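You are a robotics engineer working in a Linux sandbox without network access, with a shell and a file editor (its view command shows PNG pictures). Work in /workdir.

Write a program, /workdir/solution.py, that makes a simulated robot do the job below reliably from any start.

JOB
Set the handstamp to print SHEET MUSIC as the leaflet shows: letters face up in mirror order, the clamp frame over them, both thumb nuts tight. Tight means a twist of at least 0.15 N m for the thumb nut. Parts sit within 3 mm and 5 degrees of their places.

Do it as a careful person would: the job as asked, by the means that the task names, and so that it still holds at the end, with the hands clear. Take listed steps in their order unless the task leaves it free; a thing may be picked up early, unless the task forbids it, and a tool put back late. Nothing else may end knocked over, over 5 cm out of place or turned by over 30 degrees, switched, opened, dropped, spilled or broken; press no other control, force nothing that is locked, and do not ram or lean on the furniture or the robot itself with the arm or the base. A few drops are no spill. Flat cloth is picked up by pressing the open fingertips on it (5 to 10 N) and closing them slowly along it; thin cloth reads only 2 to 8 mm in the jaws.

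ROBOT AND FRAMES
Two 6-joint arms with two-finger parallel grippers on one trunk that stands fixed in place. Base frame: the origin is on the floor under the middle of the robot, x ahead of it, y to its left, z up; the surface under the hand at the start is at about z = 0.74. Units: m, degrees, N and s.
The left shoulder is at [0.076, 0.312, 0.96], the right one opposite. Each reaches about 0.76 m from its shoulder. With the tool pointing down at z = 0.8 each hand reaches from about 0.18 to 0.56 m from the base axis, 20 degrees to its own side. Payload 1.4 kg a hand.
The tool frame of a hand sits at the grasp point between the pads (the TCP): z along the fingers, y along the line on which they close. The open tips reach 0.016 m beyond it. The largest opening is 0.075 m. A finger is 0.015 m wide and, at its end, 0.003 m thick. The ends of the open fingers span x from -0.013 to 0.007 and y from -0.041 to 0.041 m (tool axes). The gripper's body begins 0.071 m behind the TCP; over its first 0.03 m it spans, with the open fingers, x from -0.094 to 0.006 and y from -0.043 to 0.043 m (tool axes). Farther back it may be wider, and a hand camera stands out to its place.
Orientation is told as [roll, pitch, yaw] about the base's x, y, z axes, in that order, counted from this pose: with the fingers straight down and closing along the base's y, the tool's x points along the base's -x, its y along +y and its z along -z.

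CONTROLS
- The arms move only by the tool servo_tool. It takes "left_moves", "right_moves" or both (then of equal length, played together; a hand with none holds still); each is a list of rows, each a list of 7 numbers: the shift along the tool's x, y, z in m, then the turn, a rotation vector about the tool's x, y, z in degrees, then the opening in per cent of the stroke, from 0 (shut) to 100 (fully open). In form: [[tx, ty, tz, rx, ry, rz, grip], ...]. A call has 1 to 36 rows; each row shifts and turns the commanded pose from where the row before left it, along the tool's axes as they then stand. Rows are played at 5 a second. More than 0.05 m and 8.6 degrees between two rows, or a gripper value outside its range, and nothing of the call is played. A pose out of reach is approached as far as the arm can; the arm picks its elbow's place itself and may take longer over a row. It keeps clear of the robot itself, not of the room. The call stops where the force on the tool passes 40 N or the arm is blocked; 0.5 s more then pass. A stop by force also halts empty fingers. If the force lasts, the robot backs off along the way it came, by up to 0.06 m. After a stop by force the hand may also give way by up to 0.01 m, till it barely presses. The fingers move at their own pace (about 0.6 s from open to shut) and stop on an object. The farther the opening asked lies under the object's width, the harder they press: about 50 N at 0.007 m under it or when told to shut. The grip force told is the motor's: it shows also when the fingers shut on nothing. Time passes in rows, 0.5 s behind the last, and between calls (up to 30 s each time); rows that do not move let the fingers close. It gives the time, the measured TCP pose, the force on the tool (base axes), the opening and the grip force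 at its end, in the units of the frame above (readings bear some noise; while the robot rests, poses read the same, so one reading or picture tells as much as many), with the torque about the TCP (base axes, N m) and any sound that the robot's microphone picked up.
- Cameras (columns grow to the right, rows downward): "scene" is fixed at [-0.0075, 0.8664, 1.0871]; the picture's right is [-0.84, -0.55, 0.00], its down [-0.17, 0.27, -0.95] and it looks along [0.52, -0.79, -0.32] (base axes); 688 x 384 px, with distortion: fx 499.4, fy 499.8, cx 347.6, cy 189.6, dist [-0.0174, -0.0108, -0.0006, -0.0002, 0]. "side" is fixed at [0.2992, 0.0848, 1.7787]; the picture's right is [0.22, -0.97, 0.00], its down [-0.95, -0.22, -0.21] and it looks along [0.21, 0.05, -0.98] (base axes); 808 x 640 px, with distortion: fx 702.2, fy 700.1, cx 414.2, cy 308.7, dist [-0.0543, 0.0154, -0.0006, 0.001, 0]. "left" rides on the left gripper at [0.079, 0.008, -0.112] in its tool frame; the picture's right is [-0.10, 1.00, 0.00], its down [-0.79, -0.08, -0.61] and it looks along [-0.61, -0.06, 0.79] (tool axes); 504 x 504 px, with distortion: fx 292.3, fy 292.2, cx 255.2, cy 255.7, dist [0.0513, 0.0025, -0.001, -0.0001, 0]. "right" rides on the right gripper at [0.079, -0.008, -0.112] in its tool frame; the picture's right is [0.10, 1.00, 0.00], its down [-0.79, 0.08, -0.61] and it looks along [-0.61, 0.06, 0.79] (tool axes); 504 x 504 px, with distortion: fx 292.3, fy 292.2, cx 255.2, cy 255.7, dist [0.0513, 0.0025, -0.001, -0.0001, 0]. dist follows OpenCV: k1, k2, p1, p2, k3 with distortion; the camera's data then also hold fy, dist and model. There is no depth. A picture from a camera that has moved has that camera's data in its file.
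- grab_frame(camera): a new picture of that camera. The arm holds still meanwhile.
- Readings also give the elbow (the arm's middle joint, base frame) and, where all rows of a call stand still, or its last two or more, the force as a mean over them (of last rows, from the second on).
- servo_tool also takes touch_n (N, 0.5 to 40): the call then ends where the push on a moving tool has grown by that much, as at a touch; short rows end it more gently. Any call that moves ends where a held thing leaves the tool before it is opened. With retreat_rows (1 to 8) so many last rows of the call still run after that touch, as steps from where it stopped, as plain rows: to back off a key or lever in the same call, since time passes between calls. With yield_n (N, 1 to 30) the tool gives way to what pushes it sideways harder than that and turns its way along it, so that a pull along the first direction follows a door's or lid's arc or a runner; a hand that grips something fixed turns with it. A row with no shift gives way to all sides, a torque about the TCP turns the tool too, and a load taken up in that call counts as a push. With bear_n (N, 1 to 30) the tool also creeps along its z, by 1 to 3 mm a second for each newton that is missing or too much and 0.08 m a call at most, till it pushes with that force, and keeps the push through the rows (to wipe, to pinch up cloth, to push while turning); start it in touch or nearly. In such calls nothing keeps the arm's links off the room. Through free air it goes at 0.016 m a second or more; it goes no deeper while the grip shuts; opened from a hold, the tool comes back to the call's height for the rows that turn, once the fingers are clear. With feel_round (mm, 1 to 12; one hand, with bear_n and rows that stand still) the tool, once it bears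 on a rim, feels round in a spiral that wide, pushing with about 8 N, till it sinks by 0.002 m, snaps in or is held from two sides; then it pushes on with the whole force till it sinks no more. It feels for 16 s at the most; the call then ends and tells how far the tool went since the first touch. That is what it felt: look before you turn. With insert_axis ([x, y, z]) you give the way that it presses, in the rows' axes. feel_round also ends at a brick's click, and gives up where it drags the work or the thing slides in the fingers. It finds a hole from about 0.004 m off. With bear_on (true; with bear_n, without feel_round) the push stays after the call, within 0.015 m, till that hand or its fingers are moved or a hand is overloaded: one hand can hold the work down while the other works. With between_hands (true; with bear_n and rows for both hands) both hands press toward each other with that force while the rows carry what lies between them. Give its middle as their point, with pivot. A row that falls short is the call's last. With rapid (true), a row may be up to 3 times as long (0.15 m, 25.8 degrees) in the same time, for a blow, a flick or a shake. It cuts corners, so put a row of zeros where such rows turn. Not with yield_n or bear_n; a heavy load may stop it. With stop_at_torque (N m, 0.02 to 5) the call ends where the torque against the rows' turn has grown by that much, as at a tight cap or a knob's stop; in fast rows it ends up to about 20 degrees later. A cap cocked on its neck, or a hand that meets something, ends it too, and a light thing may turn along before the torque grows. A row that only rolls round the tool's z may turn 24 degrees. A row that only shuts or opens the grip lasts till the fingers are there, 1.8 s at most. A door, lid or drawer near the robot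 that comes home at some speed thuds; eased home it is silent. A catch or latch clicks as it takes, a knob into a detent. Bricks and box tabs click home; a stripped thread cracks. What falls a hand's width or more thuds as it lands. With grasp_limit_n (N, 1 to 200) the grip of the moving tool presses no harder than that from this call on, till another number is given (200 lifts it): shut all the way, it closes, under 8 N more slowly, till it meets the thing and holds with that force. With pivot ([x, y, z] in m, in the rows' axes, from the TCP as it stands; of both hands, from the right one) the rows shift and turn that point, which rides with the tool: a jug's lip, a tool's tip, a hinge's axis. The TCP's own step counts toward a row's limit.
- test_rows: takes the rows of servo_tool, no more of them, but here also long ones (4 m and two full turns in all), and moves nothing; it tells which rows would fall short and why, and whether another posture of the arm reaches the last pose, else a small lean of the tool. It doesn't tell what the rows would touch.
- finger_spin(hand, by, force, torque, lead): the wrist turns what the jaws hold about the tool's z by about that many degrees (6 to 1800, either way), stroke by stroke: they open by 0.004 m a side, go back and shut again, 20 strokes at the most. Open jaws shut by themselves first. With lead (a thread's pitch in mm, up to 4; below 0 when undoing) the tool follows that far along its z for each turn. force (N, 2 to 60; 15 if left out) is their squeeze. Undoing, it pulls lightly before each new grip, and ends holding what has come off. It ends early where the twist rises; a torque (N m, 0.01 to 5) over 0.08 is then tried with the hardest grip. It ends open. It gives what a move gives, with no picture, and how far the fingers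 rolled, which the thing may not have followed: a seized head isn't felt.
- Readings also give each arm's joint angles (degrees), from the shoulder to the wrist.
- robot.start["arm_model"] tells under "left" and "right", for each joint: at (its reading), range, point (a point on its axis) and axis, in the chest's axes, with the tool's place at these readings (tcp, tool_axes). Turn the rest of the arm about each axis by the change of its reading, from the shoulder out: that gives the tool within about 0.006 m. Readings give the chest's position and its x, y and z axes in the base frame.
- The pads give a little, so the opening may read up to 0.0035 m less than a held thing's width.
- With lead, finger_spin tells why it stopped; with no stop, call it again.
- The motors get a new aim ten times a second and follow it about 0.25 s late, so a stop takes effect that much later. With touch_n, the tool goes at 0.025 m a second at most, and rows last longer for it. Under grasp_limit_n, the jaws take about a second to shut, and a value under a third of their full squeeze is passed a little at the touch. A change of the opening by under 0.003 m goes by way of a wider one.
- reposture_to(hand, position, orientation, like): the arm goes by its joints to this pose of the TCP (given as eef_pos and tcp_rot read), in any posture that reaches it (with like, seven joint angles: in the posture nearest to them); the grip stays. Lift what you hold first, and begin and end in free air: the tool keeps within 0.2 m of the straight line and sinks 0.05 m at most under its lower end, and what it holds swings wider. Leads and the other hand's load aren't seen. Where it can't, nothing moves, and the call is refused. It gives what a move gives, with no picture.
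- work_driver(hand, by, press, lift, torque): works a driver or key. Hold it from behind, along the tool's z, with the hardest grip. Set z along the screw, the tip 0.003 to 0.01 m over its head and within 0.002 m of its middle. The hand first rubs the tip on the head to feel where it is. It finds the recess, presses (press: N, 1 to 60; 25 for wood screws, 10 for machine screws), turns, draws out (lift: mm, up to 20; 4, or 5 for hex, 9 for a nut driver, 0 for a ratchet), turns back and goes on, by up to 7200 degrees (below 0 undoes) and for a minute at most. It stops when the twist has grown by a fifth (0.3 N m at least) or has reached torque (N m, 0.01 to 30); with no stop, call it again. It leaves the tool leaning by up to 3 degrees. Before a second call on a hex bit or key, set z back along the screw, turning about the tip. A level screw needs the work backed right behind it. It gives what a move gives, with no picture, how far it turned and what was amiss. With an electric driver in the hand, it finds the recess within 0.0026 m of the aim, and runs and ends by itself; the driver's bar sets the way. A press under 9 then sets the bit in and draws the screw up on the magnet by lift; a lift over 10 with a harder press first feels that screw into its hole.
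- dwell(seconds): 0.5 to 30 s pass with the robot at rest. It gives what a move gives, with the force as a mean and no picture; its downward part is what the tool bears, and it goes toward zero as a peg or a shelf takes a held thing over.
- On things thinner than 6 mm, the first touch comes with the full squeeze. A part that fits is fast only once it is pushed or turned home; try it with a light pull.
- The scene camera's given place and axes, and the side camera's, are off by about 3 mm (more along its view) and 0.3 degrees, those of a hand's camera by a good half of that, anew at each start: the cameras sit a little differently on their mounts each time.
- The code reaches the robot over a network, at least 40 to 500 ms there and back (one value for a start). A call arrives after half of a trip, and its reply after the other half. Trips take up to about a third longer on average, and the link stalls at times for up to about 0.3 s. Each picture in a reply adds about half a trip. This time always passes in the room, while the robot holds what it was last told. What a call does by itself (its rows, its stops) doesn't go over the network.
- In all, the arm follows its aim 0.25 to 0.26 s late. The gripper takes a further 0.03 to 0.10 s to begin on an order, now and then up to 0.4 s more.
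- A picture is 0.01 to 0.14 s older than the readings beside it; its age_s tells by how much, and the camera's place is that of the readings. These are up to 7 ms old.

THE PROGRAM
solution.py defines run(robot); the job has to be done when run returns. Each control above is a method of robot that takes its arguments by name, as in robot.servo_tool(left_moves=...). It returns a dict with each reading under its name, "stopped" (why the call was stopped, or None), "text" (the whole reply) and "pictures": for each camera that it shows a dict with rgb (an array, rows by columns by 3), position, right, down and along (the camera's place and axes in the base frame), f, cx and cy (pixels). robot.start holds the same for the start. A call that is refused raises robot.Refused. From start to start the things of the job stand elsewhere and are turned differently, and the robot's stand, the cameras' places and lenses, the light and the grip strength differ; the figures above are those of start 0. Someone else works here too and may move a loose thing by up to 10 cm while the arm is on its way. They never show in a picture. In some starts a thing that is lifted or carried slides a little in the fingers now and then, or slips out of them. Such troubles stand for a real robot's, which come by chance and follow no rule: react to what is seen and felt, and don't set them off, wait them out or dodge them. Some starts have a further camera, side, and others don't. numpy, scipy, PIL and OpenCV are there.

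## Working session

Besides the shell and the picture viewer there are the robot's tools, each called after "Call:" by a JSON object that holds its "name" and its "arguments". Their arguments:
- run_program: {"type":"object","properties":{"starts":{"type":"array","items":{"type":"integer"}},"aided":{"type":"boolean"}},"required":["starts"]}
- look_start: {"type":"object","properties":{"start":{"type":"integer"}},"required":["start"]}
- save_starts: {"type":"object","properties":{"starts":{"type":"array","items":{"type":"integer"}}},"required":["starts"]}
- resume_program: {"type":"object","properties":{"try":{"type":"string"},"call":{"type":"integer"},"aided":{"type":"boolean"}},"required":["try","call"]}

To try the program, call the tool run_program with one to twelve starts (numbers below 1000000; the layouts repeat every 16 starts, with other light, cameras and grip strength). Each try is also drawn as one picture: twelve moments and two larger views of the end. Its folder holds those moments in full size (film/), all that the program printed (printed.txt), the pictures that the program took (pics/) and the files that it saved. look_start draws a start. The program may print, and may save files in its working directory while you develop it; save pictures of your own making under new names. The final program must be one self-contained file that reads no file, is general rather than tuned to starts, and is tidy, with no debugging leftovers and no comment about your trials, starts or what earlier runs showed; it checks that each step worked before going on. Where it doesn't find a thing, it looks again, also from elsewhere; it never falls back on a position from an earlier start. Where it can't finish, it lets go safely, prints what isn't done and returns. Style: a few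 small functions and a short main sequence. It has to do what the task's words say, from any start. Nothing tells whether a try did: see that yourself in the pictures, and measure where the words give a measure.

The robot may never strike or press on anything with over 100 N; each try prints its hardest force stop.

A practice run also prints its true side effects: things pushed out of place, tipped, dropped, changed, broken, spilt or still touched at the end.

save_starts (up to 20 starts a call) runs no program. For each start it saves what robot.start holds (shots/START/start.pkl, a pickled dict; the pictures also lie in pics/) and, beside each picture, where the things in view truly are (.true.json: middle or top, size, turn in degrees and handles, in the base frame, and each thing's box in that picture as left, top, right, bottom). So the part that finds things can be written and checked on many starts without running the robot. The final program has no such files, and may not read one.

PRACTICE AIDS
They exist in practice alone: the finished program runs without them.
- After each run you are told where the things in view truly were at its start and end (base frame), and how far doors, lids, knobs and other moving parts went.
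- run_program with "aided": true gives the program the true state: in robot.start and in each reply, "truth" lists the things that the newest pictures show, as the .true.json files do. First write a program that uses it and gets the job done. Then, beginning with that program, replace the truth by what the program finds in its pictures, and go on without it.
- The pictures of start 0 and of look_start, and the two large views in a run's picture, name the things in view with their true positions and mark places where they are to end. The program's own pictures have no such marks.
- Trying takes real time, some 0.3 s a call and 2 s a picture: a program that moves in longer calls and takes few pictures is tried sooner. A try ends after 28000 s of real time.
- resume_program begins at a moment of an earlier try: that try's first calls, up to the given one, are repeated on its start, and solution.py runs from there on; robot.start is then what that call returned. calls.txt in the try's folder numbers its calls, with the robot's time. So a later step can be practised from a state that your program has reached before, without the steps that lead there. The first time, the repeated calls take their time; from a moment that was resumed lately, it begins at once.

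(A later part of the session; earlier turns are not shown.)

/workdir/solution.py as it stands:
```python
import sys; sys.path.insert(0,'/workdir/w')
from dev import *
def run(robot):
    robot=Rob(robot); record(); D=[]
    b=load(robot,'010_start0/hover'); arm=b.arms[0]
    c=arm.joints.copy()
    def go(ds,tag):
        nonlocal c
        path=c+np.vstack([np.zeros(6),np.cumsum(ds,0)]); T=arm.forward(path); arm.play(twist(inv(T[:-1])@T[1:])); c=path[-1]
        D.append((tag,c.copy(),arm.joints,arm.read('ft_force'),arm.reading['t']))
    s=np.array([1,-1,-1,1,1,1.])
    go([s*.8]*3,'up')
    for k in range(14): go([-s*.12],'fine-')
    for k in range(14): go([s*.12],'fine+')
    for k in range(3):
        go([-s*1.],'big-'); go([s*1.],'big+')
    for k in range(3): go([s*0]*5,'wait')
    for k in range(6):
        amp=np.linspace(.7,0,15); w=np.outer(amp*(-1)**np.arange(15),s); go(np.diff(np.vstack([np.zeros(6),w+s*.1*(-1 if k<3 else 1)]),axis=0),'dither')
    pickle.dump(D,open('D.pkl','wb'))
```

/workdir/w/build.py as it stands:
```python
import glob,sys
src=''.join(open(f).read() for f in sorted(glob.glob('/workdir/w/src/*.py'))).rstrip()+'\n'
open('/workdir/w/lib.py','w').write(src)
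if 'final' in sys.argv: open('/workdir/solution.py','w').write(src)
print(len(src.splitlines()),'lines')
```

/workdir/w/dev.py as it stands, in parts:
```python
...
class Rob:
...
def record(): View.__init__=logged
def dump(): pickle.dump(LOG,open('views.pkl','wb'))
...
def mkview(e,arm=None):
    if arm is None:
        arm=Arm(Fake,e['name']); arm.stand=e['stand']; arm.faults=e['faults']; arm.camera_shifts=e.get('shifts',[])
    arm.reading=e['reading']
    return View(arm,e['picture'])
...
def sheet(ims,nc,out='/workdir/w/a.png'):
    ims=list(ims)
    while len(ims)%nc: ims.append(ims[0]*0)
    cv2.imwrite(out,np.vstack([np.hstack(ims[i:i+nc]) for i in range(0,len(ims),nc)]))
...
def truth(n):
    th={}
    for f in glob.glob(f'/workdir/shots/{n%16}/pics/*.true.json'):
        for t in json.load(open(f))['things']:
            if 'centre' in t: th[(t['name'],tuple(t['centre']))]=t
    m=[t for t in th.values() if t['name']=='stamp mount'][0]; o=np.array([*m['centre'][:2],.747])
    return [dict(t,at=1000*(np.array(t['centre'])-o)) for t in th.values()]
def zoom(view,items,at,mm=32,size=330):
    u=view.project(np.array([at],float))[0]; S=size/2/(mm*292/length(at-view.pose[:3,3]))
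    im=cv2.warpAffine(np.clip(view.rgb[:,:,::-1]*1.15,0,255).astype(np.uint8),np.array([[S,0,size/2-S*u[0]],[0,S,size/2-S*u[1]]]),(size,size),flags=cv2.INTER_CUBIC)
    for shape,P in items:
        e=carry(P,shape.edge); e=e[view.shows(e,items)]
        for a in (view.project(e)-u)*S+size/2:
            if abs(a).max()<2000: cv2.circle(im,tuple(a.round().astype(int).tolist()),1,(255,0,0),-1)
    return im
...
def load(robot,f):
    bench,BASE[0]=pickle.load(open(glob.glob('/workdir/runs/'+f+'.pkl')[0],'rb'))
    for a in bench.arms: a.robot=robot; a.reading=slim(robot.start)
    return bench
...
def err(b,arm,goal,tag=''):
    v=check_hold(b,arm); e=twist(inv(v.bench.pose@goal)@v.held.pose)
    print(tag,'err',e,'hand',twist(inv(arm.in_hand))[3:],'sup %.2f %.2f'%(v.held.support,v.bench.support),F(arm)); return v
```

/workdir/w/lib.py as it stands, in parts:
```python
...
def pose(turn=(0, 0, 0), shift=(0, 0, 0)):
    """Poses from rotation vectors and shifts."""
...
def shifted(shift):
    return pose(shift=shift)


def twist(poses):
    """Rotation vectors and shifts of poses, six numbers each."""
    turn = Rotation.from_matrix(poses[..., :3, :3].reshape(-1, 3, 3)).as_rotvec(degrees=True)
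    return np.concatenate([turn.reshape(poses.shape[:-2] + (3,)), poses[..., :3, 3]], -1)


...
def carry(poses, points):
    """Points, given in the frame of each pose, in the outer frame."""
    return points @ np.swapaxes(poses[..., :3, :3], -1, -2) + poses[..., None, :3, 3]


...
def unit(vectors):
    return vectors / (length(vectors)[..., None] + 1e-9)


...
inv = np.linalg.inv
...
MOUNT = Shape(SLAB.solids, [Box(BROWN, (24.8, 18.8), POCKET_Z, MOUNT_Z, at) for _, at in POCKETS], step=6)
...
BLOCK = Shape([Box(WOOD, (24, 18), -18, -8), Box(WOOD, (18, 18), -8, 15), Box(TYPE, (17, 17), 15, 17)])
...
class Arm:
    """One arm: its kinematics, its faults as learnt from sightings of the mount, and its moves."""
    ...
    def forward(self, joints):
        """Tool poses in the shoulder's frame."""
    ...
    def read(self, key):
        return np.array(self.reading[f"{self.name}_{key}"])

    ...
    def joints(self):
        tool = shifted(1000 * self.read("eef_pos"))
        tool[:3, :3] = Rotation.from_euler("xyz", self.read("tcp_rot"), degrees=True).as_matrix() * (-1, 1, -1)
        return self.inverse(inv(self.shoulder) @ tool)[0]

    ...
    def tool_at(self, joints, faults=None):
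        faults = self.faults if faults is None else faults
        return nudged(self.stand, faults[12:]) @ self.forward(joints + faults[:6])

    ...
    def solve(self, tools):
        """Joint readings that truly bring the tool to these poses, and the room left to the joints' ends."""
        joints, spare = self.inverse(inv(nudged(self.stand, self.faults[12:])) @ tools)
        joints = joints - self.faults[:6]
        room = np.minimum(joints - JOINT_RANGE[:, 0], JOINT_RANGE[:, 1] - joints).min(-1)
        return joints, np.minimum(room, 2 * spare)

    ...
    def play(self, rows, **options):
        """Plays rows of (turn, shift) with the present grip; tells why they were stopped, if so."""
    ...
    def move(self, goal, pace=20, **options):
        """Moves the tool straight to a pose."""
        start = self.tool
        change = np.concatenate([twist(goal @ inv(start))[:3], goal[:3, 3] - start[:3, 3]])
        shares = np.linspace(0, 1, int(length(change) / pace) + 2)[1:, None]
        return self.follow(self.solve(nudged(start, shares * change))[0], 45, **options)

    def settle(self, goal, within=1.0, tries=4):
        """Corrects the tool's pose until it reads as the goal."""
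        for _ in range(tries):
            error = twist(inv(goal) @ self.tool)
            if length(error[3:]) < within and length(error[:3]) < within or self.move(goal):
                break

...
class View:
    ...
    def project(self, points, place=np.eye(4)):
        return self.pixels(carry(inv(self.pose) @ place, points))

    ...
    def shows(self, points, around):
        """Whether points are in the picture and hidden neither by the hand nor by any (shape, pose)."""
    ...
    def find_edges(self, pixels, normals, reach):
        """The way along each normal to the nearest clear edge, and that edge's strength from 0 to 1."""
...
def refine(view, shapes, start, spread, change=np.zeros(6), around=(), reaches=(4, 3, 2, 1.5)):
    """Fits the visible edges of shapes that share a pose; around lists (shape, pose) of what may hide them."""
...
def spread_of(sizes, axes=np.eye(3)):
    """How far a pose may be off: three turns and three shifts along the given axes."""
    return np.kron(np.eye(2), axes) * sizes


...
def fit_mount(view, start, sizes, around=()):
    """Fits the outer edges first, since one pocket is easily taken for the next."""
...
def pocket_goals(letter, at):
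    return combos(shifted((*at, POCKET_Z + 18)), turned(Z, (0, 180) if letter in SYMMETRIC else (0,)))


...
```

```bash
cd /workdir/w; python3 build.py; cat > t27.py <<'E'
from dev import *
L=pickle.load(open('../runs/010_start0/views.pkl','rb'))
d=[]
for e in L:
    a=Arm(Fake,e['name']); a.shoulder=shifted((60,300*a.side+.2,960)); a.reading=e['reading']
    q=np.array(e['reading'][e['name']+'_joint angles']); 
    d.append((e['name'],a.joints-np.delete(q,2),q,e['reading'][e['name']+'_eef_pos'],e['reading'][e['name']+'_tcp_rot']))
for x in d[-22:]: print(*x)
print(L[-1]['reading'].keys())
print({k:v for k,v in L[-1]['picture'].items() if k!='rgb'})
E
python3 t27.py; tail -30 ../runs/010_start0/printed.txt
```

```text
1089 lines
left [ 0.02  0.06 -0.09  0.11 -0.03  0.  ] [ -4.4  46.7   0.   56.3  59.5 106.3 -95.7] [0.5866, 0.4294, 0.9345] [16.5, 17.2, -86.3]
left [ 0.06 -0.05  0.04 -0.09  0.07  0.03] [   3.3   51.9    0.    46.8   61.4  104.6 -102.4] [0.6282, 0.3507, 0.9382] [17.3, 17.8, -100.4]
left [-0.01 -0.06  0.07 -0.04 -0.06 -0.06] [-26.1  31.2   0.   73.4  75.7  99.1 -82.6] [0.3905, 0.5393, 0.951] [0.9, 9.0, -56.5]
left [ 0.03  0.08 -0.21  0.09  0.09  0.06] [  -9.5   57.3    0.    43.1   57.8  114.  -103.3] [0.6154, 0.5013, 0.9281] [18.0, 27.0, -84.7]
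left [-0.01  0.    0.    0.01  0.04  0.01] [-41.7  20.7   0.   87.7  73.5  99.  -68.1] [0.27, 0.5764, 0.9555] [1.6, 9.1, -26.4]
left [ 0.05 -0.02  0.07 -0.12 -0.02 -0.03] [ 21.3  14.9   0.  125.5  39.3  87.8  86.8] [0.311, 0.148, 0.8262] [-0.5, 2.2, 65.4]
left [ 0.06  0.09  0.03 -0.11 -0.02  0.06] [ 21.   13.8   0.  124.1  42.   87.5  85.2] [0.311, 0.1488, 0.8363] [-0.3, 2.5, 64.2]
left [ 0.05  0.   -0.04 -0.01 -0.01  0.05] [ 17.3  49.5   0.   65.2  64.9  87.6 -67.7] [0.503, 0.1971, 0.8419] [-0.5, -2.4, -85.0]
left [-0.02  0.1  -0.09 -0.03  0.04  0.09] [ 16.9  51.    0.   69.2  59.1  86.8 -68.5] [0.5038, 0.1986, 0.812] [-0.5, -3.2, -85.3]
left [ 0.05  0.03  0.04  0.05 -0.   -0.05] [ 16.9  51.5   0.   70.1  57.7  86.9 -68.4] [0.5026, 0.1986, 0.8044] [-0.6, -3.1, -85.4]
left [ 0.04  0.02  0.01 -0.06  0.01  0.04] [ 17.1  51.5   0.   70.3  57.6  86.8 -68.3] [0.502, 0.1969, 0.8037] [-0.6, -3.2, -85.4]
left [ 0.05  0.08 -0.09  0.05 -0.03  0.04] [ 17.3  51.3   0.   71.4  56.7  86.7 -68.4] [0.4998, 0.1955, 0.8006] [-0.7, -3.3, -85.7]
left [ 0.02  0.02 -0.07 -0.01 -0.01  0.04] [ 17.5  51.    0.   71.3  56.9  86.8 -68.2] [0.5002, 0.1942, 0.8037] [-0.4, -3.3, -85.7]
left [-0.02  0.07 -0.11  0.05 -0.01 -0.01] [ 17.5  51.    0.   71.3  56.8  86.7 -68.2] [0.5005, 0.1942, 0.8034] [-0.4, -3.4, -85.7]
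left [ 0.05  0.1  -0.12  0.04  0.07  0.07] [ 17.5  51.    0.   71.3  56.6  86.7 -68.2] [0.5012, 0.1936, 0.8032] [-0.2, -3.4, -85.7]
left [ 0.06 -0.   -0.    0.01  0.05 -0.01] [ 17.5  51.1   0.   71.4  56.2  86.7 -68.2] [0.5018, 0.1933, 0.8023] [0.0, -3.5, -85.8]
left [ 0.04 -0.11  0.19 -0.1   0.03 -0.01] [ 17.5  51.1   0.   71.4  56.   86.7 -68.2] [0.5023, 0.1932, 0.8023] [0.2, -3.6, -85.8]
left [-0.01 -0.07  0.17 -0.14  0.05 -0.04] [ 17.6  51.2   0.   71.4  55.6  86.7 -68.1] [0.5037, 0.1924, 0.8012] [0.5, -3.7, -85.8]
left [-0.    0.07  0.01 -0.12  0.05 -0.03] [ 17.6  51.2   0.   71.6  55.4  86.7 -68.1] [0.5038, 0.1923, 0.8] [0.5, -3.7, -85.8]
left [-0.01  0.08 -0.08  0.06 -0.05 -0.04] [ 17.6  51.3   0.   71.6  55.2  86.8 -68.1] [0.5041, 0.1923, 0.7995] [0.5, -3.7, -85.8]
left [ 0.03  0.05  0.03 -0.09  0.09  0.1 ] [ 17.6  51.3   0.   71.6  55.2  86.8 -68.1] [0.5041, 0.1923, 0.7993] [0.6, -3.6, -85.7]
left [ 0.05  0.03 -0.03 -0.05  0.06  0.07] [ 17.5  49.2   0.   69.8  60.   86.8 -68.1] [0.4998, 0.1943, 0.8237] [-0.2, -3.3, -85.6]
dict_keys(['stopped', 't', 'left_eef_pos', 'left_tcp_rot', 'left_ft_force', 'left_mean force', 'left_moment', 'left_opening', 'left_grasp_force', 'left_joint angles', 'left_elbow', 'right_eef_pos', 'right_tcp_rot', 'right_ft_force', 'right_mean force', 'right_moment', 'right_opening', 'right_grasp_force', 'right_joint angles', 'right_elbow', "left joints allow a turn about the tool's z of", 'chest position', 'chest axes'])
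{'position': array([0.5 , 0.28, 0.93]), 'right': array([ 1.  , -0.02,  0.  ]), 'down': array([-0.02, -0.75,  0.66]), 'along': array([-0.01, -0.66, -0.75]), 'f': 292.3, 'cx': 255.2, 'cy': 255.7, 'fy': 292.2, 'dist': array([ 0.05,  0.  , -0.  , -0.  ,  0.  ]), 'model': 'radial', 'age_s': 0.05}
  NUT None thumb nut [-0.5 -0.1  2.3] tilt 13/0
  BLOCK E letter e  [ 0.   0.6 -1.6] tilt 0/0
  BLOCK S letter s  [-0.8 -0.  -0.7] tilt 0/0
  BLOCK U letter u  [-0.8 -0.5 -0.8] tilt 0/0
  NUT None thumb nut [-2.5 -1.4  1.9] tilt 0/0
  BLOCK C letter c  [ 0.5 -0.  -1.8] tilt 0/0
  BLOCK T letter t  [-1.6 -1.6 -1. ] tilt 0/0
  BLOCK S letter s  [-0.3  1.2 -0.6] tilt 0/0
  BLOCK E letter e  [ 0.1  2.5 -2.5] tilt 0/0
  BLOCK H letter h  [ 1.2  1.9 -1.7] tilt 0/0
  BLOCK None letter m  [-1.5  1.6 -0.4] tilt 90/90
  BLOCK None letter i  [-1.9  0.7 -0.9] tilt 98/97
checkpoint surveyed call 83 t 183.5
F[-0.7 -0.1 -3. ] M[-0.05 -0.07  0.02] op 17.0 t 194.6 None [-126.73 -127.51    0.96    0.17    1.3    13.42]
hover err [ 0.81  0.01  0.55  1.35 -0.59 49.72] hand [ 0.11  1.88 13.88] sup 0.88 0.69 F[ 1.3 -0.8 -0.2] M[-0.01  0.02  0.08] op 17.0 t 199.6 None
checkpoint hover call 93 t 199.6
18 err [ 0.07 -0.07  0.03  1.56  1.71 20.2 ] hand [ 0.14  1.88 13.91] sup 0.87 0.76 F[ 2.2 -0.8  1.4] M[ 0.07  0.03 -0.01] op 17.0 t 201.5 None
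13 err [ 0.07  0.03  0.13  0.9   1.84 12.5 ] hand [ 0.08  1.91 13.89] sup 0.87 0.74 F[-6.1  2.2  0.4] M[0.02 0.01 0.  ] op 17.0 t 202.7 None
13 err [-0.    0.45  0.05  0.5   1.78 11.73] hand [-0.06  1.87 13.87] sup 0.87 0.73 F[0.5 0.9 0.5] M[ 0.03  0.01 -0.01] op 17.0 t 203.9 None
13 err [-0.07  0.54 -0.24 -1.9   0.66  8.14] hand [-0.11  1.83 13.83] sup 0.85 0.77 F[ 4.6 -1.5 -0.1] M[0.02 0.02 0.01] op 17.0 t 205.1 None
13 err [-0.08  0.08 -0.22 -1.53 -0.96 11.16] hand [-0.05  1.7  13.69] sup 0.86 0.73 F[ 9.1 -2.3 -1. ] M[-0.04  0.06 -0.06] op 17.0 t 206.2 None
checkpoint aligned call 103 t 206.2
down err [-0.06 -0.23 -0.07 -1.32 -1.15 10.95] hand [ 0.06  1.72 13.72] sup 0.87 0.74 F[ 1.2 -1.1 -0.3] M[-0.01  0.04 -0.03] op 17.0 t 207.5 None
down err [-0.06 -0.28 -0.07 -0.4  -1.57 10.82] hand [ 0.02  1.84 13.9 ] sup 0.86 0.74 F[ 0.5  0.9 -0.8] M[-0.01  0.03  0.  ] op 17.0 t 208.6 None
down err [-0.14 -0.72 -0.01  0.41 -1.83 10.3 ] hand [ 0.06  1.75 13.79] sup 0.86 0.76 F[ 0.3 -0.1  0. ] M[-0.05  0.01  0.01] op 17.0 t 209.8 None
down err [-0.18 -0.81 -0.04  0.97 -2.09 10.19] hand [ 0.04  1.76 13.81] sup 0.85 0.73 F[ 0.7 -0.7  1.2] M[-0.03  0.04 -0.03] op 17.0 t 211.1 None
down err [-0.34 -1.1  -0.03  2.3  -3.14  9.58] hand [ 0.02  1.73 13.77] sup 0.86 0.70 F[-0.4  1.1  1.1] M[-0.02  0.05  0.  ] op 17.0 t 212.3 None
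down err [-0.35 -1.03 -0.11  2.26 -3.11  8.2 ] hand [ 0.01  1.68 13.7 ] sup 0.86 0.71 F[ 0.7 -0.7  1. ] M[0.   0.02 0.01] op 17.0 t 213.5 None
down err [-0.32 -0.98 -0.19  2.57 -3.24  7.93] hand [-0.01  1.65 13.66] sup 0.87 0.75 F[ 0.3 -0.7  2. ] M[-0.03  0.06 -0.05] op 17.0 t 214.7 None
down err [-0.27 -1.   -0.16  2.61 -3.2   7.92] hand [-0.03  1.64 13.64] sup 0.87 0.73 F[-6.7  2.6  2.5] M[-0.03  0.    0.  ] op 17.0 t 215.9 None
```

```bash
cd /workdir; cat > solution.py <<'E'
import sys; sys.path.insert(0,'/workdir/w')
from dev import *
def run(robot):
    robot=Rob(robot); record()
    b=load(robot,'010_start0/hover'); arm=b.arms[0]
    goal=pocket_goals('T',(20,43))[0]
    for off in [(0,0),(2,0),(0,2),(-2,-2),(3,-3),(-3,2)]:
        tool=shifted((*off,0))@goal@inv(arm.in_hand)
        arm.move(shifted(28*Z)@tool); arm.settle(shifted(28*Z)@tool)
        arm.move(shifted(13*Z)@tool,5)
        err(b,arm,goal,f'{off} before')
        ax=arm.tool[:3,:3].T@-Z
        arm.play(np.zeros((2,6)),bear_n=12,feel_round=4,insert_axis=ax.tolist())
        print(arm.reading['text'][:900] if off==(0,0) else [l for l in arm.reading['text'].splitlines() if 'felt' in l or 'feel' in l])
        err(b,arm,goal,'   after')
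        arm.move(shifted(25*Z)@arm.tool,5)
    dump()
E
```

```text
(no output)
```

Call:
{"name": "resume_program", "arguments": {"try": "runs/010_start0", "call": 93}}

```text
start 0: the program ran to its end; ended at 361 s after 58 calls; force stops 0; side effects: letter sheet is still touched; picture: runs/012_start0/film.png
truly, at the start (base frame, m): letter s block middle [0.512, -0.151, 0.765], turned 113.0 degrees; letter h block middle [0.585, 0.402, 0.765], turned 119.0 degrees; letter e block middle [0.575, -0.025, 0.765], turned 79.0 degrees; letter e block middle [0.519, 0.431, 0.765], turned -180.0 degrees; letter t block middle [0.31, 0.15, 0.758], turned 62.0 degrees; letter m block middle [0.348, 0.508, 0.749], turned 7.0 degrees; letter u block middle [0.552, -0.196, 0.765], turned 3.0 degrees; letter s block middle [0.353, 0.251, 0.758], turned 176.0 degrees; letter i block middle [0.346, 0.425, 0.751], turned 83.0 degrees; letter c block middle [0.523, -0.113, 0.765], turned 100.0 degrees; clamp frame middle [0.587, 0.15, 0.764], turned -90.0 degrees; thumb nut middle [0.354, 0.047, 0.747], turned -29.0 degrees; thumb nut middle [0.623, 0.004, 0.754], turned 38.0 degrees; stamp mount middle [0.485, 0.15, 0.768], turned -90.0 degrees; stamp project board middle [0.515, 0.15, 0.743], turned -90.0 degrees
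truly, at the end (base frame, m): letter s block middle [0.512, -0.151, 0.765], turned 113.0 degrees; letter h block middle [0.586, 0.402, 0.765], turned 119.0 degrees; letter e block middle [0.575, -0.025, 0.765], turned 79.0 degrees; letter e block middle [0.52, 0.431, 0.765], turned -180.0 degrees; letter t block middle [0.497, 0.194, 0.791], turned -90.0 degrees; letter m block middle [0.348, 0.508, 0.749], turned 7.0 degrees; letter u block middle [0.552, -0.196, 0.765], turned 3.0 degrees; letter s block middle [0.353, 0.251, 0.758], turned 176.0 degrees; letter i block middle [0.346, 0.425, 0.751], turned 83.0 degrees; letter c block middle [0.523, -0.113, 0.765], turned 100.0 degrees; clamp frame middle [0.587, 0.15, 0.764], turned -90.0 degrees; thumb nut middle [0.354, 0.047, 0.747], turned -29.0 degrees; thumb nut middle [0.623, 0.004, 0.754], turned 38.0 degrees; stamp mount middle [0.487, 0.151, 0.768], turned -90.0 degrees; stamp project board middle [0.515, 0.15, 0.743], turned -90.0 degrees; frame rest middle [0.587, 0.15, 0.754], turned -90.0 degrees
ft_ft_force: [-2.3, -0.4, 11.1]
left_mean force: [-0.75, -1.15, 9.44]
left_moment: [0.09, -0.09, 0.07]
left_opening: 0.0172
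left_grasp_force: 50.2
left_joint angles: [17.7, 47.3, 0.0, 80.0, 46.4, 88.4, -68.9]
left_elbow: [0.2654, 0.2362, 1.1413]
right_eef_pos: [0.2249, -0.4755, 1.0179]
right_tcp_rot: [-0.5, -0.4, 0.6]
right_ft_force: [0.2, -0.4, -0.1]
right_mean force: [0.56, -0.41, 0.14]
right_moment: [-0.02, 0.01, 0.03]
right_opening: 0.075
right_grasp_force: 0.0
right_joint angles: [-39.9, 0.0, 0.0, 95.9, 83.4, 90.1, -40.4]
right_elbow: [0.0728, -0.3154, 1.2233]
left joints allow a turn about the tool's z of: [40.0, -190.0]
the left tool went since the first touch: [0.0004, -0.0003, -0.0007]
chest position: [-0.0002, 0.0001, 0.96]
chest axes: [[1.0, 0.0, 0.0002], [0.0, 1.0, 0.0001], [-0.0002, -0.0001, 1
   after err [ 0.09 -6.04 -0.35  4.94 -1.48  6.93] hand [ 0.    2.17 14.09] sup 0.82 0.80 F[-2.3 -0.4 11.1] M[ 0.09 -0.09  0.07] op 17.2 t 224.1 None
(2, 0) before err [ 0.19 -0.56 -0.3   2.88  0.52 18.71] hand [ 0.06  2.03 14.03] sup 0.86 0.84 F[-7.6  1.6 -0.2] M[-0.01  0.03 -0.06] op 17.2 t 231.3 None
[]
   after err [ 2.61 -5.38 -0.28  4.97  0.59  8.45] hand [ 0.1   1.92 13.76] sup 0.86 0.79 F[ 3.2 -1.2 10.7] M[0.13 0.16 0.05] op 17.2 t 249.9 None
(0, 2) before err [ 0.24 -0.75 -0.2   1.67  1.55 19.19] hand [ 0.09  1.89 13.8 ] sup 0.87 0.81 F[ 0.7 -0.3  0.8] M[-0.01  0.    0.01] op 17.2 t 257.8 None
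[]
   after err [ 2.87 -4.33 -0.41  2.43  1.8   7.83] hand [ 0.02  2.24 14.22] sup 0.85 0.78 F[ 1.8 -0.7 10.5] M[0.14 0.14 0.02] op 17.2 t 276.8 None
(-2, -2) before err [ 0.08 -0.88 -0.22 -1.83 -2.31 17.21] hand [ 0.05  2.02 13.93] sup 0.86 0.76 F[0.  0.4 1. ] M[-0.01  0.05  0.03] op 17.2 t 284.9 None
[]
   after err [-4.6  -3.88  1.02  0.42 -8.08 -8.47] hand [ 0.34  6.47 20.93] sup 0.82 0.74 F[ 0.9 -1.5  9.8] M[ 0.07  0.23 -0.04] op 17.2 t 304.9 None
(3, -3) before err [ 6.57 -0.07 -0.53  5.04  2.08 27.44] hand [ 0.12  2.62 14.68] sup 0.85 0.77 F[-0.4  2.1  0.6] M[-0.04 -0.04 -0.03] op 17.2 t 312.1 None
[]
   after err [ 8.38 -4.91 -1.56  5.24  2.49  7.81] hand [ 0.14  2.08 13.87] sup 0.85 0.81 F[-1.5 -0.8 10.2] M[ 0.1   0.03 -0.01] op 17.2 t 331.5 None
(-3, 2) before err [ 0.25 -0.62  0.05 -4.15  1.61 16.41] hand [ 0.2   1.9  13.61] sup 0.84 0.75 F[ 0.3 -0.6  0.9] M[ 0.04  0.06 -0.05] op 17.2 t 339.7 None
[]
   after err [ 1.96 -3.69  0.16 -3.44  2.08  8.99] hand [ 0.19  1.78 13.32] sup 0.87 0.71 F[-3.3  1.6  9.5] M[0.07 0.03 0.  ] op 17.2 t 358.5 None
```

```bash
cd /workdir; head -c 2500 runs/012_start0/printed.txt; cat w/t25.py; cd w; python3 t25.py 012_start0 "0 1 2 3 4 5 6 7 8 9 10 11" 30
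```

```text
(0, 0) before err [ 0.01 -0.74 -0.12  2.35 -0.19 19.49] hand [ 0.15  1.9  13.95] sup 0.86 0.83 F[-2.1 -0.1  0.7] M[ 0.03  0.01 -0.01] op 17.2 t 205.5 None
t: 224.1
left_eef_pos: [0.5058, 0.1962, 0.7966]
left_tcp_rot: [5.4, -3.7, -86.8]
left_ft_force: [-2.3, -0.4, 11.1]
left_mean force: [-0.75, -1.15, 9.44]
left_moment: [0.09, -0.09, 0.07]
left_opening: 0.0172
left_grasp_force: 50.2
left_joint angles: [17.7, 47.3, 0.0, 80.0, 46.4, 88.4, -68.9]
left_elbow: [0.2654, 0.2362, 1.1413]
right_eef_pos: [0.2249, -0.4755, 1.0179]
right_tcp_rot: [-0.5, -0.4, 0.6]
right_ft_force: [0.2, -0.4, -0.1]
right_mean force: [0.56, -0.41, 0.14]
right_moment: [-0.02, 0.01, 0.03]
right_opening: 0.075
right_grasp_force: 0.0
right_joint angles: [-39.9, 0.0, 0.0, 95.9, 83.4, 90.1, -40.4]
right_elbow: [0.0728, -0.3154, 1.2233]
left joints allow a turn about the tool's z of: [40.0, -190.0]
the left tool went since the first touch: [0.0004, -0.0003, -0.0007]
chest position: [-0.0002, 0.0001, 0.96]
chest axes: [[1.0, 0.0, 0.0002], [0.0, 1.0, 0.0001], [-0.0002, -0.0001, 1
   after err [ 0.09 -6.04 -0.35  4.94 -1.48  6.93] hand [ 0.    2.17 14.09] sup 0.82 0.80 F[-2.3 -0.4 11.1] M[ 0.09 -0.09  0.07] op 17.2 t 224.1 None
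(2, 0) before err [ 0.19 -0.56 -0.3   2.88  0.52 18.71] hand [ 0.06  2.03 14.03] sup 0.86 0.84 F[-7.6  1.6 -0.2] M[-0.01  0.03 -0.06] op 17.2 t 231.3 None
[]
   after err [ 2.61 -5.38 -0.28  4.97  0.59  8.45] hand [ 0.1   1.92 13.76] sup 0.86 0.79 F[ 3.2 -1.2 10.7] M[0.13 0.16 0.05] op 17.2 t 249.9 None
(0, 2) before err [ 0.24 -0.75 -0.2   1.67  1.55 19.19] hand [ 0.09  1.89 13.8 ] sup 0.87 0.81 F[ 0.7 -0.3  0.8] M[-0.01  0.    0.01] op 17.2 t 257.8 None
[]
   after err [ 2.87 -4.33 -0.41  2.43  1.8   7.83] hand [ 0.02  2.24 14.22] sup 0.85 0.78 F[ 1.8 -0.7 10.5] M[0.14 0.14 0.02] op 17.2 t 276.8 None
(-2, -2) before err [ 0.08 -0.88 -0.22 -1.83 -2.31 17.21] hand [ 0.05  2.02 13.93] sup 0.86 0.76 F[0.  0.4 1. ] M[-0.01  0.05  0.03] op 17.2 t 284.9 None
[]
   after err [-4.6  -3.88  1.02  0.42 -8.08 -8.47] hand [ 0.34  6.47 20.93] sup 0.82 0.74 F[ 0.9 -1.5  9.8] M[ 0.07  0.23 -0.04] op 17.2 t 304.9 None
(3, -3) before err [ 6.57 -0.07 -0.53  5.04  2.08 27.44] hand [ 0.12  2.62 14.68] sup 0.85 0.77 F[-0.4  2.1  0.6] M[-0.04 -0.04 -0.03] op 17.2 t 312.1 None
[]
   after err [ 8.38 -4.91 -1.56  5.24  2.49  7.81] hand [ 0.14  2.08 13.87] sup 0.85 0.81 F[-1.5 -0.8 10.2] M[ 0.1   0.03 -0.01] op 17.2 t 331.5 None
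(-3, 2) before err [ 0.25 -0.62  0.05 -4.15  1.61 16.41] hand [ 0.2 from dev import *
L=pickle.load(open(glob.glob(f'/workdir/runs/{sys.argv[1]}*/views.pkl')[0],'rb')); ims=[]
for i in eval(sys.argv[2]):
    e=L[i]; v=mkview(e); a=v.arm; items=[]
    f=fit_mount(v,np.eye(4),np.array([.5,.5,.5,3,3,3])); items=[(MOUNT,f.pose)]
    if e['load']: items.append((getattr(lib,e['load'][0]),a.tool@e['load'][1]))
    at=(a.tool@np.array([0,0,25,1]))[:3]
    ims.append(label(zoom(v,items,at,int(sys.argv[3]) if len(sys.argv)>3 else 40,400),f"{i} c{e['call']}")); print(i,a.read('eef_pos')*1000,a.joints)
sheet(ims,4)Traceback (most recent call last):
  File "/workdir/w/t25.py", line 3, in <module>
    for i in eval(sys.argv[2]):
             ~~~~^^^^^^^^^^^^^
  File "<string>", line 1
    0 1 2 3 4 5 6 7 8 9 10 11
      ^
SyntaxError: invalid syntax
```

```bash
cd /workdir/w; python3 t25.py 012_start0 "range(12)" 30
```

```text
0 [503.8 195.3 811.8] [ 17.27  50.6   70.06  58.    86.87 -68.49]
1 [505.8 196.2 796.6] [ 17.7   47.33  80.01  46.29  88.48 -68.85]
2 [505.  196.5 810.7] [ 17.12  50.99  69.61  58.21  86.92 -68.95]
3 [506.  195.4 798. ] [ 18.46  48.89  77.05  49.27  90.42 -68.1 ]
4 [504.4 197.9 810.9] [ 16.99  50.63  70.23  57.87  86.95 -69.08]
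5 [503.9 196.2 797.9] [ 18.36  48.96  76.9   50.    90.13 -68.4 ]
6 [501.8 194.8 809.6] [ 17.37  49.78  72.06  56.36  86.73 -68.77]
7 [503.  195.6 787.7] [ 17.8   50.95  75.39  50.73  88.38 -67.91]
8 [507.9 197.7 819.7] [ 18.76  53.8   63.3   64.11  92.21 -68.11]
9 [507.8 198.9 796.7] [ 19.78  51.51  73.54  52.41  95.45 -68.  ]
10 [499.9 199.6 807.6] [ 16.84  49.95  72.25  56.74  86.66 -69.04]
11 [499.4 197.5 797.9] [ 18.    48.56  77.46  50.51  89.13 -68.12]
```

View /workdir/w/a.png

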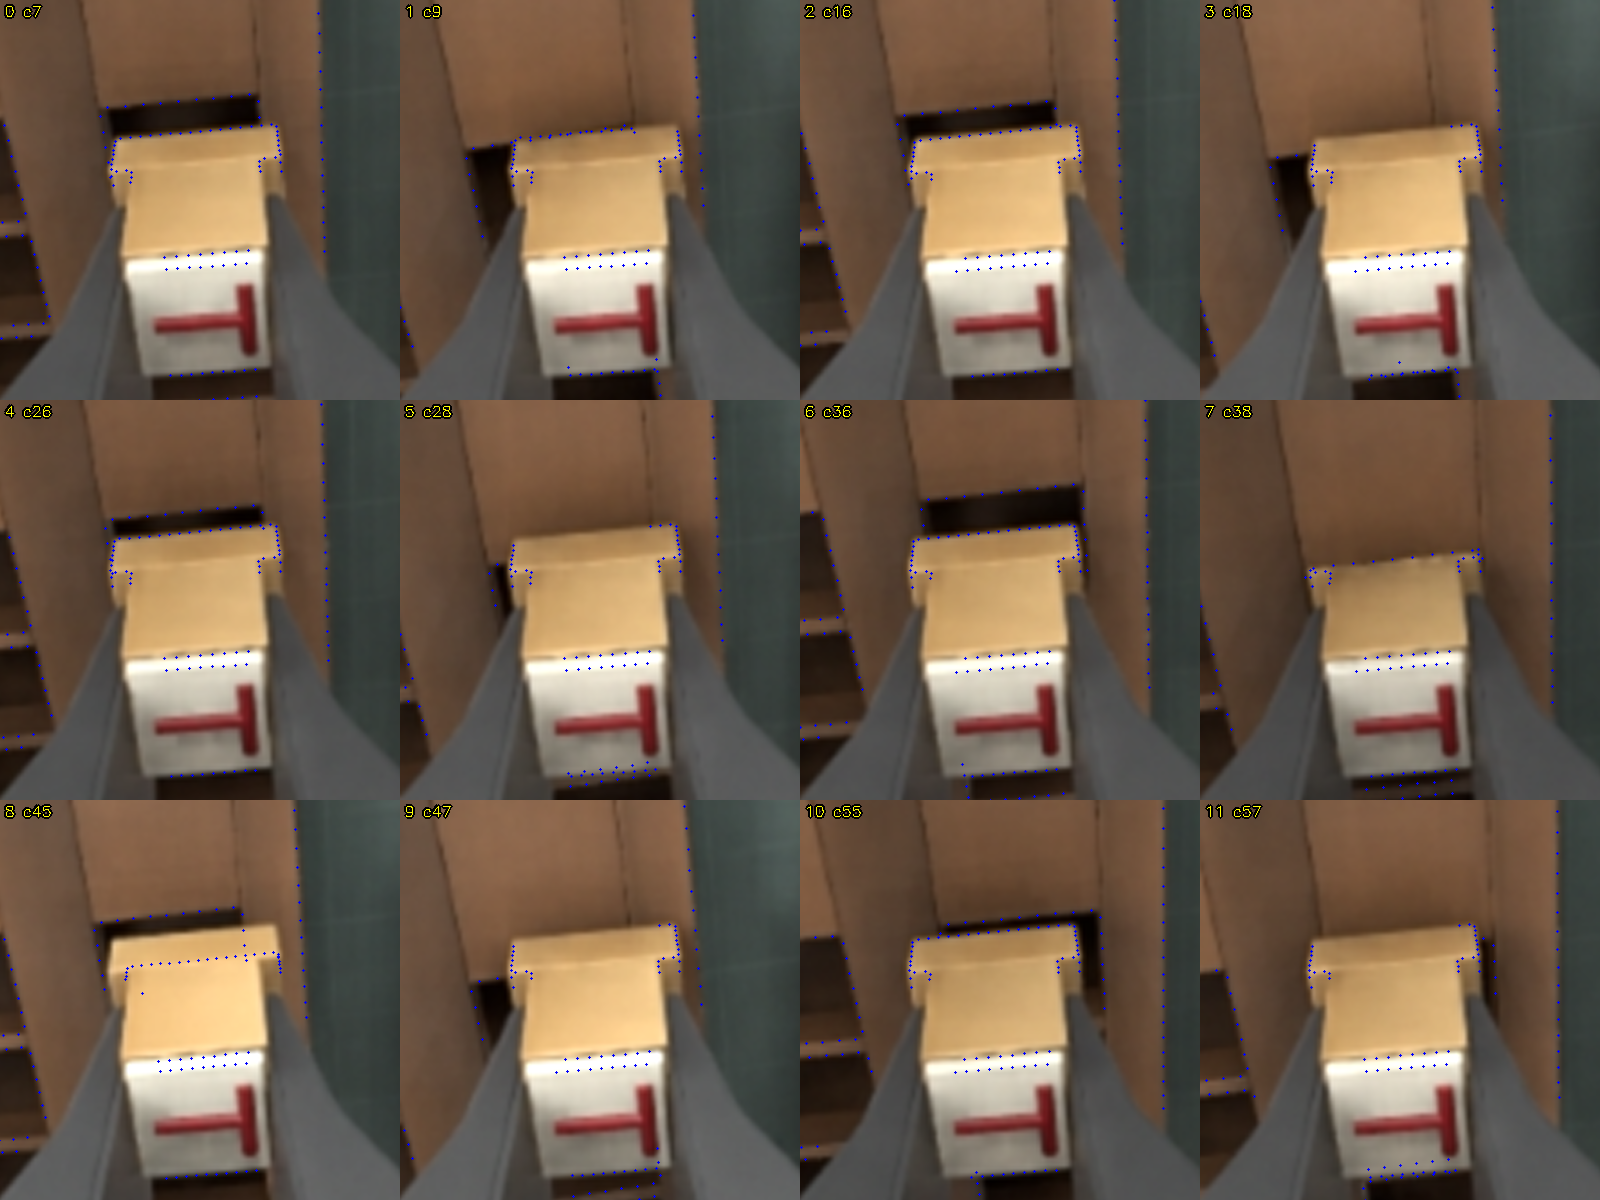

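```bash
cd /workdir
cat > solution.py <<'E'
import sys; sys.path.insert(0,'/workdir/w')
from dev import *
def run(robot):
    robot=Rob(robot); record(); D=[]
    b=load(robot,'010_start0/hover'); arm=b.arms[0]
    goal=pocket_goals('T',(20,72))[0]
    tool=shifted(10*Z)@goal@inv(arm.in_hand)
    arm.move(shifted(35*Z)@tool); arm.move(shifted(12*Z)@tool,5)
    c=arm.joints.copy(); q0=arm.solve(tool)[0]
    K=np.array([80,80,80,10,10,10.]); foot=(arm.in_hand@[0,0,-18,1])
    J=((arm.tool_at(q0+.01*np.eye(6))-arm.tool_at(q0))@foot)[:,:3]/np.radians(.01)/1000
    print(J)
    def go(f):
        nonlocal c
        goal=q0+np.degrees(J@f/K)
        path=np.vstack([np.linspace(c,goal,5),[goal]*3]); T=arm.forward(path); arm.play(twist(inv(T[:-1])@T[1:])); c=goal
        p=(arm.tool@foot)[:3]
        D.append((f,c.copy(),arm.joints,arm.read('mean force'),arm.read('moment')))
        print(f,'defl',c-arm.joints,'foot',p.round(1),'tilt',twist(arm.tool@inv(tool))[:3].round(1),arm.read('mean force').round(1))
    for fz in (0,1,2,4,8,12,8,4,2): go(np.array([0,0,-fz]))
    for f in [(1,0),(2,0),(3,0),(0,0),(-1,0),(-2,0),(-3,0),(0,0),(0,1),(0,2),(0,3),(0,0),(0,-1),(0,-2),(0,-3),(0,0)]: go(np.array([*f,-2]))
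    err(b,arm,goal)
    pickle.dump(D,open('D.pkl','wb')); dump()
E
```

```text
(no output)
```

Call:
{"name": "resume_program", "arguments": {"try": "runs/010_start0", "call": 93}}

```text
start 0: the program ran to its end; ended at 254 s after 28 calls; force stops 0; side effects: letter sheet is still touched; picture: runs/013_start0/film.png
truly, at the start (base frame, m): letter s block middle [0.512, -0.151, 0.765], turned 113.0 degrees; letter h block middle [0.585, 0.402, 0.765], turned 119.0 degrees; letter e block middle [0.575, -0.025, 0.765], turned 79.0 degrees; letter e block middle [0.519, 0.431, 0.765], turned -180.0 degrees; letter t block middle [0.31, 0.15, 0.758], turned 62.0 degrees; letter m block middle [0.348, 0.508, 0.749], turned 7.0 degrees; letter u block middle [0.552, -0.196, 0.765], turned 3.0 degrees; letter s block middle [0.353, 0.251, 0.758], turned 176.0 degrees; letter i block middle [0.346, 0.425, 0.751], turned 83.0 degrees; letter c block middle [0.523, -0.113, 0.765], turned 100.0 degrees; clamp frame middle [0.587, 0.15, 0.764], turned -90.0 degrees; thumb nut middle [0.354, 0.047, 0.747], turned -29.0 degrees; thumb nut middle [0.623, 0.004, 0.754], turned 38.0 degrees; stamp mount middle [0.485, 0.15, 0.768], turned -90.0 degrees; stamp project board middle [0.515, 0.15, 0.743], turned -90.0 degrees
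truly, at the end (base frame, m): letter s block middle [0.512, -0.151, 0.765], turned 113.0 degrees; letter h block middle [0.585, 0.402, 0.765], turned 119.0 degrees; letter e block middle [0.575, -0.025, 0.765], turned 79.0 degrees; letter e block middle [0.519, 0.431, 0.765], turned -180.0 degrees; letter t block middle [0.503, 0.219, 0.79], turned -91.0 degrees; letter m block middle [0.348, 0.508, 0.749], turned 7.0 degrees; letter u block middle [0.552, -0.196, 0.765], turned 3.0 degrees; letter s block middle [0.353, 0.251, 0.758], turned 176.0 degrees; letter i block middle [0.346, 0.425, 0.751], turned 83.0 degrees; letter c block middle [0.523, -0.113, 0.765], turned 100.0 degrees; clamp frame middle [0.587, 0.15, 0.764], turned -90.0 degrees; thumb nut middle [0.354, 0.047, 0.747], turned -29.0 degrees; thumb nut middle [0.623, 0.004, 0.754], turned 38.0 degrees; stamp mount middle [0.485, 0.15, 0.768], turned -90.0 degrees; stamp project board middle [0.515, 0.15, 0.743], turned -90.0 degrees; frame rest middle [0.587, 0.15, 0.754], turned -90.0 degrees
1 -1.37  0.18] foot [18.  71.3 20.3] tilt [-0.3  0.2 -0.2] [-2.4  0.9  7.5]
[  0   0 -12] defl [-0.02  3.59  1.03  0.09 -2.19  0.27] foot [17.7 71.2 19.4] tilt [-0.3  0.3 -0.3] [-0.4  0.4 11.3]
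[ 0  0 -8] defl [-0.03  2.27  0.69  0.05 -1.53  0.16] foot [18.1 71.6 20.1] tilt [-0.1  0.3 -0.2] [ 0.5 -0.5  7.6]
[ 0  0 -4] defl [-0.11  1.09  0.17  0.18 -0.8   0.18] foot [18.6 71.3 21. ] tilt [-0.   0.2 -0.3] [-3.6  0.9  2.7]
[ 0  0 -2] defl [-0.04  0.48 -0.12  0.27 -0.37  0.15] foot [18.7 71.8 21.2] tilt [-0.   0.2 -0.2] [-3.1  1.   2. ]
[ 1  0 -2] defl [-0.07  0.42 -0.38 -1.14 -0.25 -0.08] foot [19.5 72.4 21.7] tilt [ 0.1 -0.  -0.2] [ 1.3 -0.4  1.8]
[ 2  0 -2] defl [-0.09  0.23 -0.46 -1.42  0.02 -0.25] foot [26.2 71.1 21.8] tilt [-0.2 -1.3 -0.2] [-3.3  0.7  1. ]
[ 3  0 -2] defl [-0.08  0.13 -0.64 -1.03  0.1  -0.15] foot [36.  69.8 22.5] tilt [-0.5 -3.3 -0.5] [-2.   0.1  0.7]
[ 0  0 -2] defl [ 0.03  0.64 -0.22  1.16 -0.26  0.58] foot [23.  71.  21.8] tilt [-0.4 -0.7 -0.5] [-0.1  0.1  1.6]
[-1  0 -2] defl [-0.04  0.83 -0.19  1.53 -0.43  0.46] foot [16.  71.3 21.5] tilt [-0.1  0.6 -0.3] [ 3.1 -0.7  2.2]
[-2  0 -2] defl [ 0.07  0.99  0.03  2.4  -0.5   0.51] foot [12.7 71.8 21.5] tilt [-0.2  1.3 -0.1] [0.7 0.2 2.2]
[-3  0 -2] defl [ 0.05  1.16  0.08  2.17 -0.79  0.77] foot [ 3.5 73.6 21.8] tilt [ 0.3  3.1 -0.1] [ 2.1 -0.3  2.7]
[ 0  0 -2] defl [-0.09  1.03 -1.12 -1.28 -0.12 -0.2 ] foot [ 6.6 73.6 21.7] tilt [0.3 2.2 0.1] [ 0.4 -0.   3.1]
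[ 0  1 -2] defl [-0.23  1.02 -1.04 -0.59  0.57 -0.15] foot [ 8.6 76.  21.6] tilt [0.6 1.8 0.2] [-2.6  0.3  3. ]
[ 0  2 -2] defl [-0.25  0.83 -0.72  0.53  0.47 -0.01] foot [14.3 81.1 21.5] tilt [1.5 0.8 0.4] [-2.8  0.6  1. ]
[ 0  3 -2] defl [-0.27  0.91 -0.9   1.06  0.76 -0.02] foot [14.6 86.3 21.5] tilt [2.4 0.7 0.7] [-1.8 -0.2  1.4]
[ 0  0 -2] defl [ 0.17  0.43 -0.28 -0.29 -1.48 -0.12] foot [15.9 78.1 21.1] tilt [1.3 0.7 0.3] [-4.1  1.7  1.3]
[ 0 -1 -2] defl [ 0.45  0.4  -0.24 -0.63 -2.11 -0.15] foot [16.4 76.1 21.1] tilt [0.8 0.6 0.3] [-0.2  1.6  2.1]
[ 0 -2 -2] defl [ 0.44  0.66 -0.47 -0.56 -1.73  0.02] foot [16.8 68.  21.6] tilt [-0.8  0.4 -0.2] [-4.4  2.3  1.6]
[ 0 -3 -2] defl [ 0.38  0.64 -0.51 -0.76 -2.49 -0.07] foot [17.  63.7 21.6] tilt [-1.2  0.3 -0.5] [-2.8  2.6  2.4]
[ 0  0 -2] defl [-0.2   0.7  -0.28  0.37  0.42  0.1 ] foot [17.9 67.9 21.6] tilt [-0.8  0.2 -0.3] [-3.5  0.3  1.9]
 err [-0.52  0.47 -0.42 -1.76 -4.82  8.11] hand [ 0.06  2.04 13.95] sup 0.85 0.75 F[-2.3 -0.6  2.3] M[-0.03 -0.01  0.02] op 17.2 t 253.3 None
```

```bash
cd /workdir; head -14 runs/013_start0/printed.txt
```

```text
[[-0.07 -0.44 -0.  ]
 [-0.18  0.05 -0.43]
 [-0.35  0.09 -0.23]
 [-0.26  0.07  0.01]
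 [ 0.05  0.19  0.04]
 [-0.04 -0.    0.  ]]
[0 0 0] defl [-0.05  0.27 -0.75  0.48 -0.    0.14] foot [18.6 72.  23. ] tilt [ 0.  -0.  -0.2] [-2.8  0.8  0.9]
[ 0  0 -1] defl [-0.02  0.57 -0.91  0.9  -0.06  0.16] foot [18.7 71.6 21.5] tilt [-0.2 -0.1 -0.2] [ 1.5 -0.6  1.5]
[ 0  0 -2] defl [ 0.04  0.69 -0.45  0.54 -0.21  0.23] foot [18.6 71.9 21.3] tilt [-0.2  0.1 -0.2] [-0.4  0.1  1.8]
[ 0  0 -4] defl [ 0.01  1.39 -0.35  0.68 -0.57  0.29] foot [18.7 71.5 21. ] tilt [-0.3 -0.  -0.3] [ 4.6 -0.8  5. ]
[ 0  0 -8] defl [-0.01  2.48  0.37  0.31 -1.37  0.18] foot [18.  71.3 20.3] tilt [-0.3  0.2 -0.2] [-2.4  0.9  7.5]
[  0   0 -12] defl [-0.02  3.59  1.03  0.09 -2.19  0.27] foot [17.7 71.2 19.4] tilt [-0.3  0.3 -0.3] [-0.4  0.4 11.3]
[ 0  0 -8] defl [-0.03  2.27  0.69  0.05 -1.53  0.16] foot [18.1 71.6 20.1] tilt [-0.1  0.3 -0.2] [ 0.5 -0.5  7.6]
[ 0  0 -4] defl [-0.11  1.09  0.17  0.18 -0.8   0.18] foot [18.6 71.3 21. ] tilt [-0.   0.2 -0.3] [-3.6  0.9  2.7]
```

```bash
cd /workdir/w; cat > t28.py <<'E'
from dev import *
L=pickle.load(open('../runs/013_start0/views.pkl','rb')); e=L[-1]
v=mkview(e); a=v.arm
P=a.tool@e['load'][1]
f=fit_mount(v,np.eye(4),np.array([.5,.5,.5,3,3,3]),[(BLOCK,P)]); print('mount',twist(f.pose),f.support)
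v.pose=inv(f.pose)@v.pose; P=inv(f.pose)@P
fit=refine(v,[BLOCK],P,spread_of([4,4,4,4,4,4])); print('free',twist(fit.pose))
Q=fit.pose.copy(); ray=unit(Q[:3,3]-v.pose[:3,3]); Q[:3,3]+=ray*(42-Q[2,3])/ray[2]
fit2=refine(v,[BLOCK],Q,spread_of([2,2,4,4,4,.01])); print('fixed z',twist(fit2.pose))
ims=[]
for g in (fit,fit2):
    E=carry(g.pose,BLOCK.edge); ok=v.shows(E,[(BLOCK,g.pose)])
    px=v.project(E[ok]); n=unit(v.project(BLOCK.edge[ok]+.1*BLOCK.along[ok],g.pose)-px)[:,::-1]*(1,-1)
    out=np.sign(((px-v.project(g.pose[None,:3,3]))*n).sum(1))
    off,st=v.find_edges(px,n*out[:,None],1.5)
    key=[tuple(np.where(abs(al)>.5,99,p).round(1).tolist()) for p,al in zip(BLOCK.edge[ok],BLOCK.along[ok])]
    for k in sorted(set(key)):
        m=np.array([q==k for q in key]); print(k,m.sum(),'out %.2f str %.2f'%(np.median(off[m]),st[m].mean()))
    print()
    ims.append(zoom(v,[(BLOCK,g.pose),(MOUNT,np.eye(4))],g.pose[:3,3],24,800))
sheet(ims,2)
print([ (t['name'],t['size']) for t in truth(0)])
E
python3 t28.py
```

```text
mount [-0.19  0.01  0.24  0.02  0.86 -0.31] 0.7233306499428409
free [-0.53  0.46 -0.42 18.23 67.19 40.12]
fixed z [-1.04  0.32 -0.26 18.33 68.26 42.  ]
(-12.0, 9.0, 99.0) 7 out 0.27 str 1.00
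(-12.0, 99.0, -8.0) 2 out 0.32 str 1.00
(-9.0, 9.0, 99.0) 3 out 0.11 str 0.43
(9.0, 9.0, 99.0) 3 out 0.03 str 1.00
(12.0, 9.0, 99.0) 7 out 0.34 str 1.00
(12.0, 99.0, -8.0) 2 out 0.38 str 1.00
(99.0, -8.5, 17.0) 9 out -0.32 str 1.00
(99.0, 8.5, 17.0) 8 out -0.05 str 1.00
(99.0, 9.0, -18.0) 16 out -0.02 str 1.00
(99.0, 9.0, -8.0) 4 out -0.31 str 1.00
(99.0, 9.0, 15.0) 8 out 0.27 str 1.00

(-12.0, 9.0, 99.0) 7 out -0.02 str 1.00
(-12.0, 99.0, -8.0) 2 out -0.02 str 1.00
(-9.0, 9.0, 99.0) 2 out -0.96 str 0.35
(9.0, 9.0, 99.0) 3 out -0.08 str 1.00
(12.0, 9.0, 99.0) 7 out 0.00 str 1.00
(12.0, 99.0, -8.0) 2 out 0.04 str 1.00
(99.0, -8.5, 17.0) 9 out -0.97 str 1.00
(99.0, 8.5, 17.0) 8 out -0.08 str 1.00
(99.0, 9.0, -18.0) 16 out -0.00 str 1.00
(99.0, 9.0, -8.0) 4 out -0.31 str 1.00
(99.0, 9.0, 15.0) 8 out 0.26 str 1.00

[('letter s block', [0.018, 0.024, 0.037]), ('letter h block', [0.018, 0.024, 0.037]), ('letter e block', [0.018, 0.024, 0.037]), ('letter e block', [0.018, 0.024, 0.037]), ('letter t block', [0.018, 0.024, 0.037]), ('letter m block', [0.018, 0.024, 0.037]), ('letter u block', [0.018, 0.024, 0.037]), ('letter s block', [0.018, 0.024, 0.037]), ('letter i block', [0.018, 0.024, 0.037]), ('letter c block', [0.018, 0.024, 0.037]), ('clamp frame', [0.212, 0.076, 0.006]), ('thumb nut', [0.026, 0.025, 0.015]), ('thumb nut', [0.026, 0.025, 0.015]), ('stamp mount', [0.22, 0.084, 0.042]), ('stamp project board', [0.72, 0.24, 0.007])]
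```

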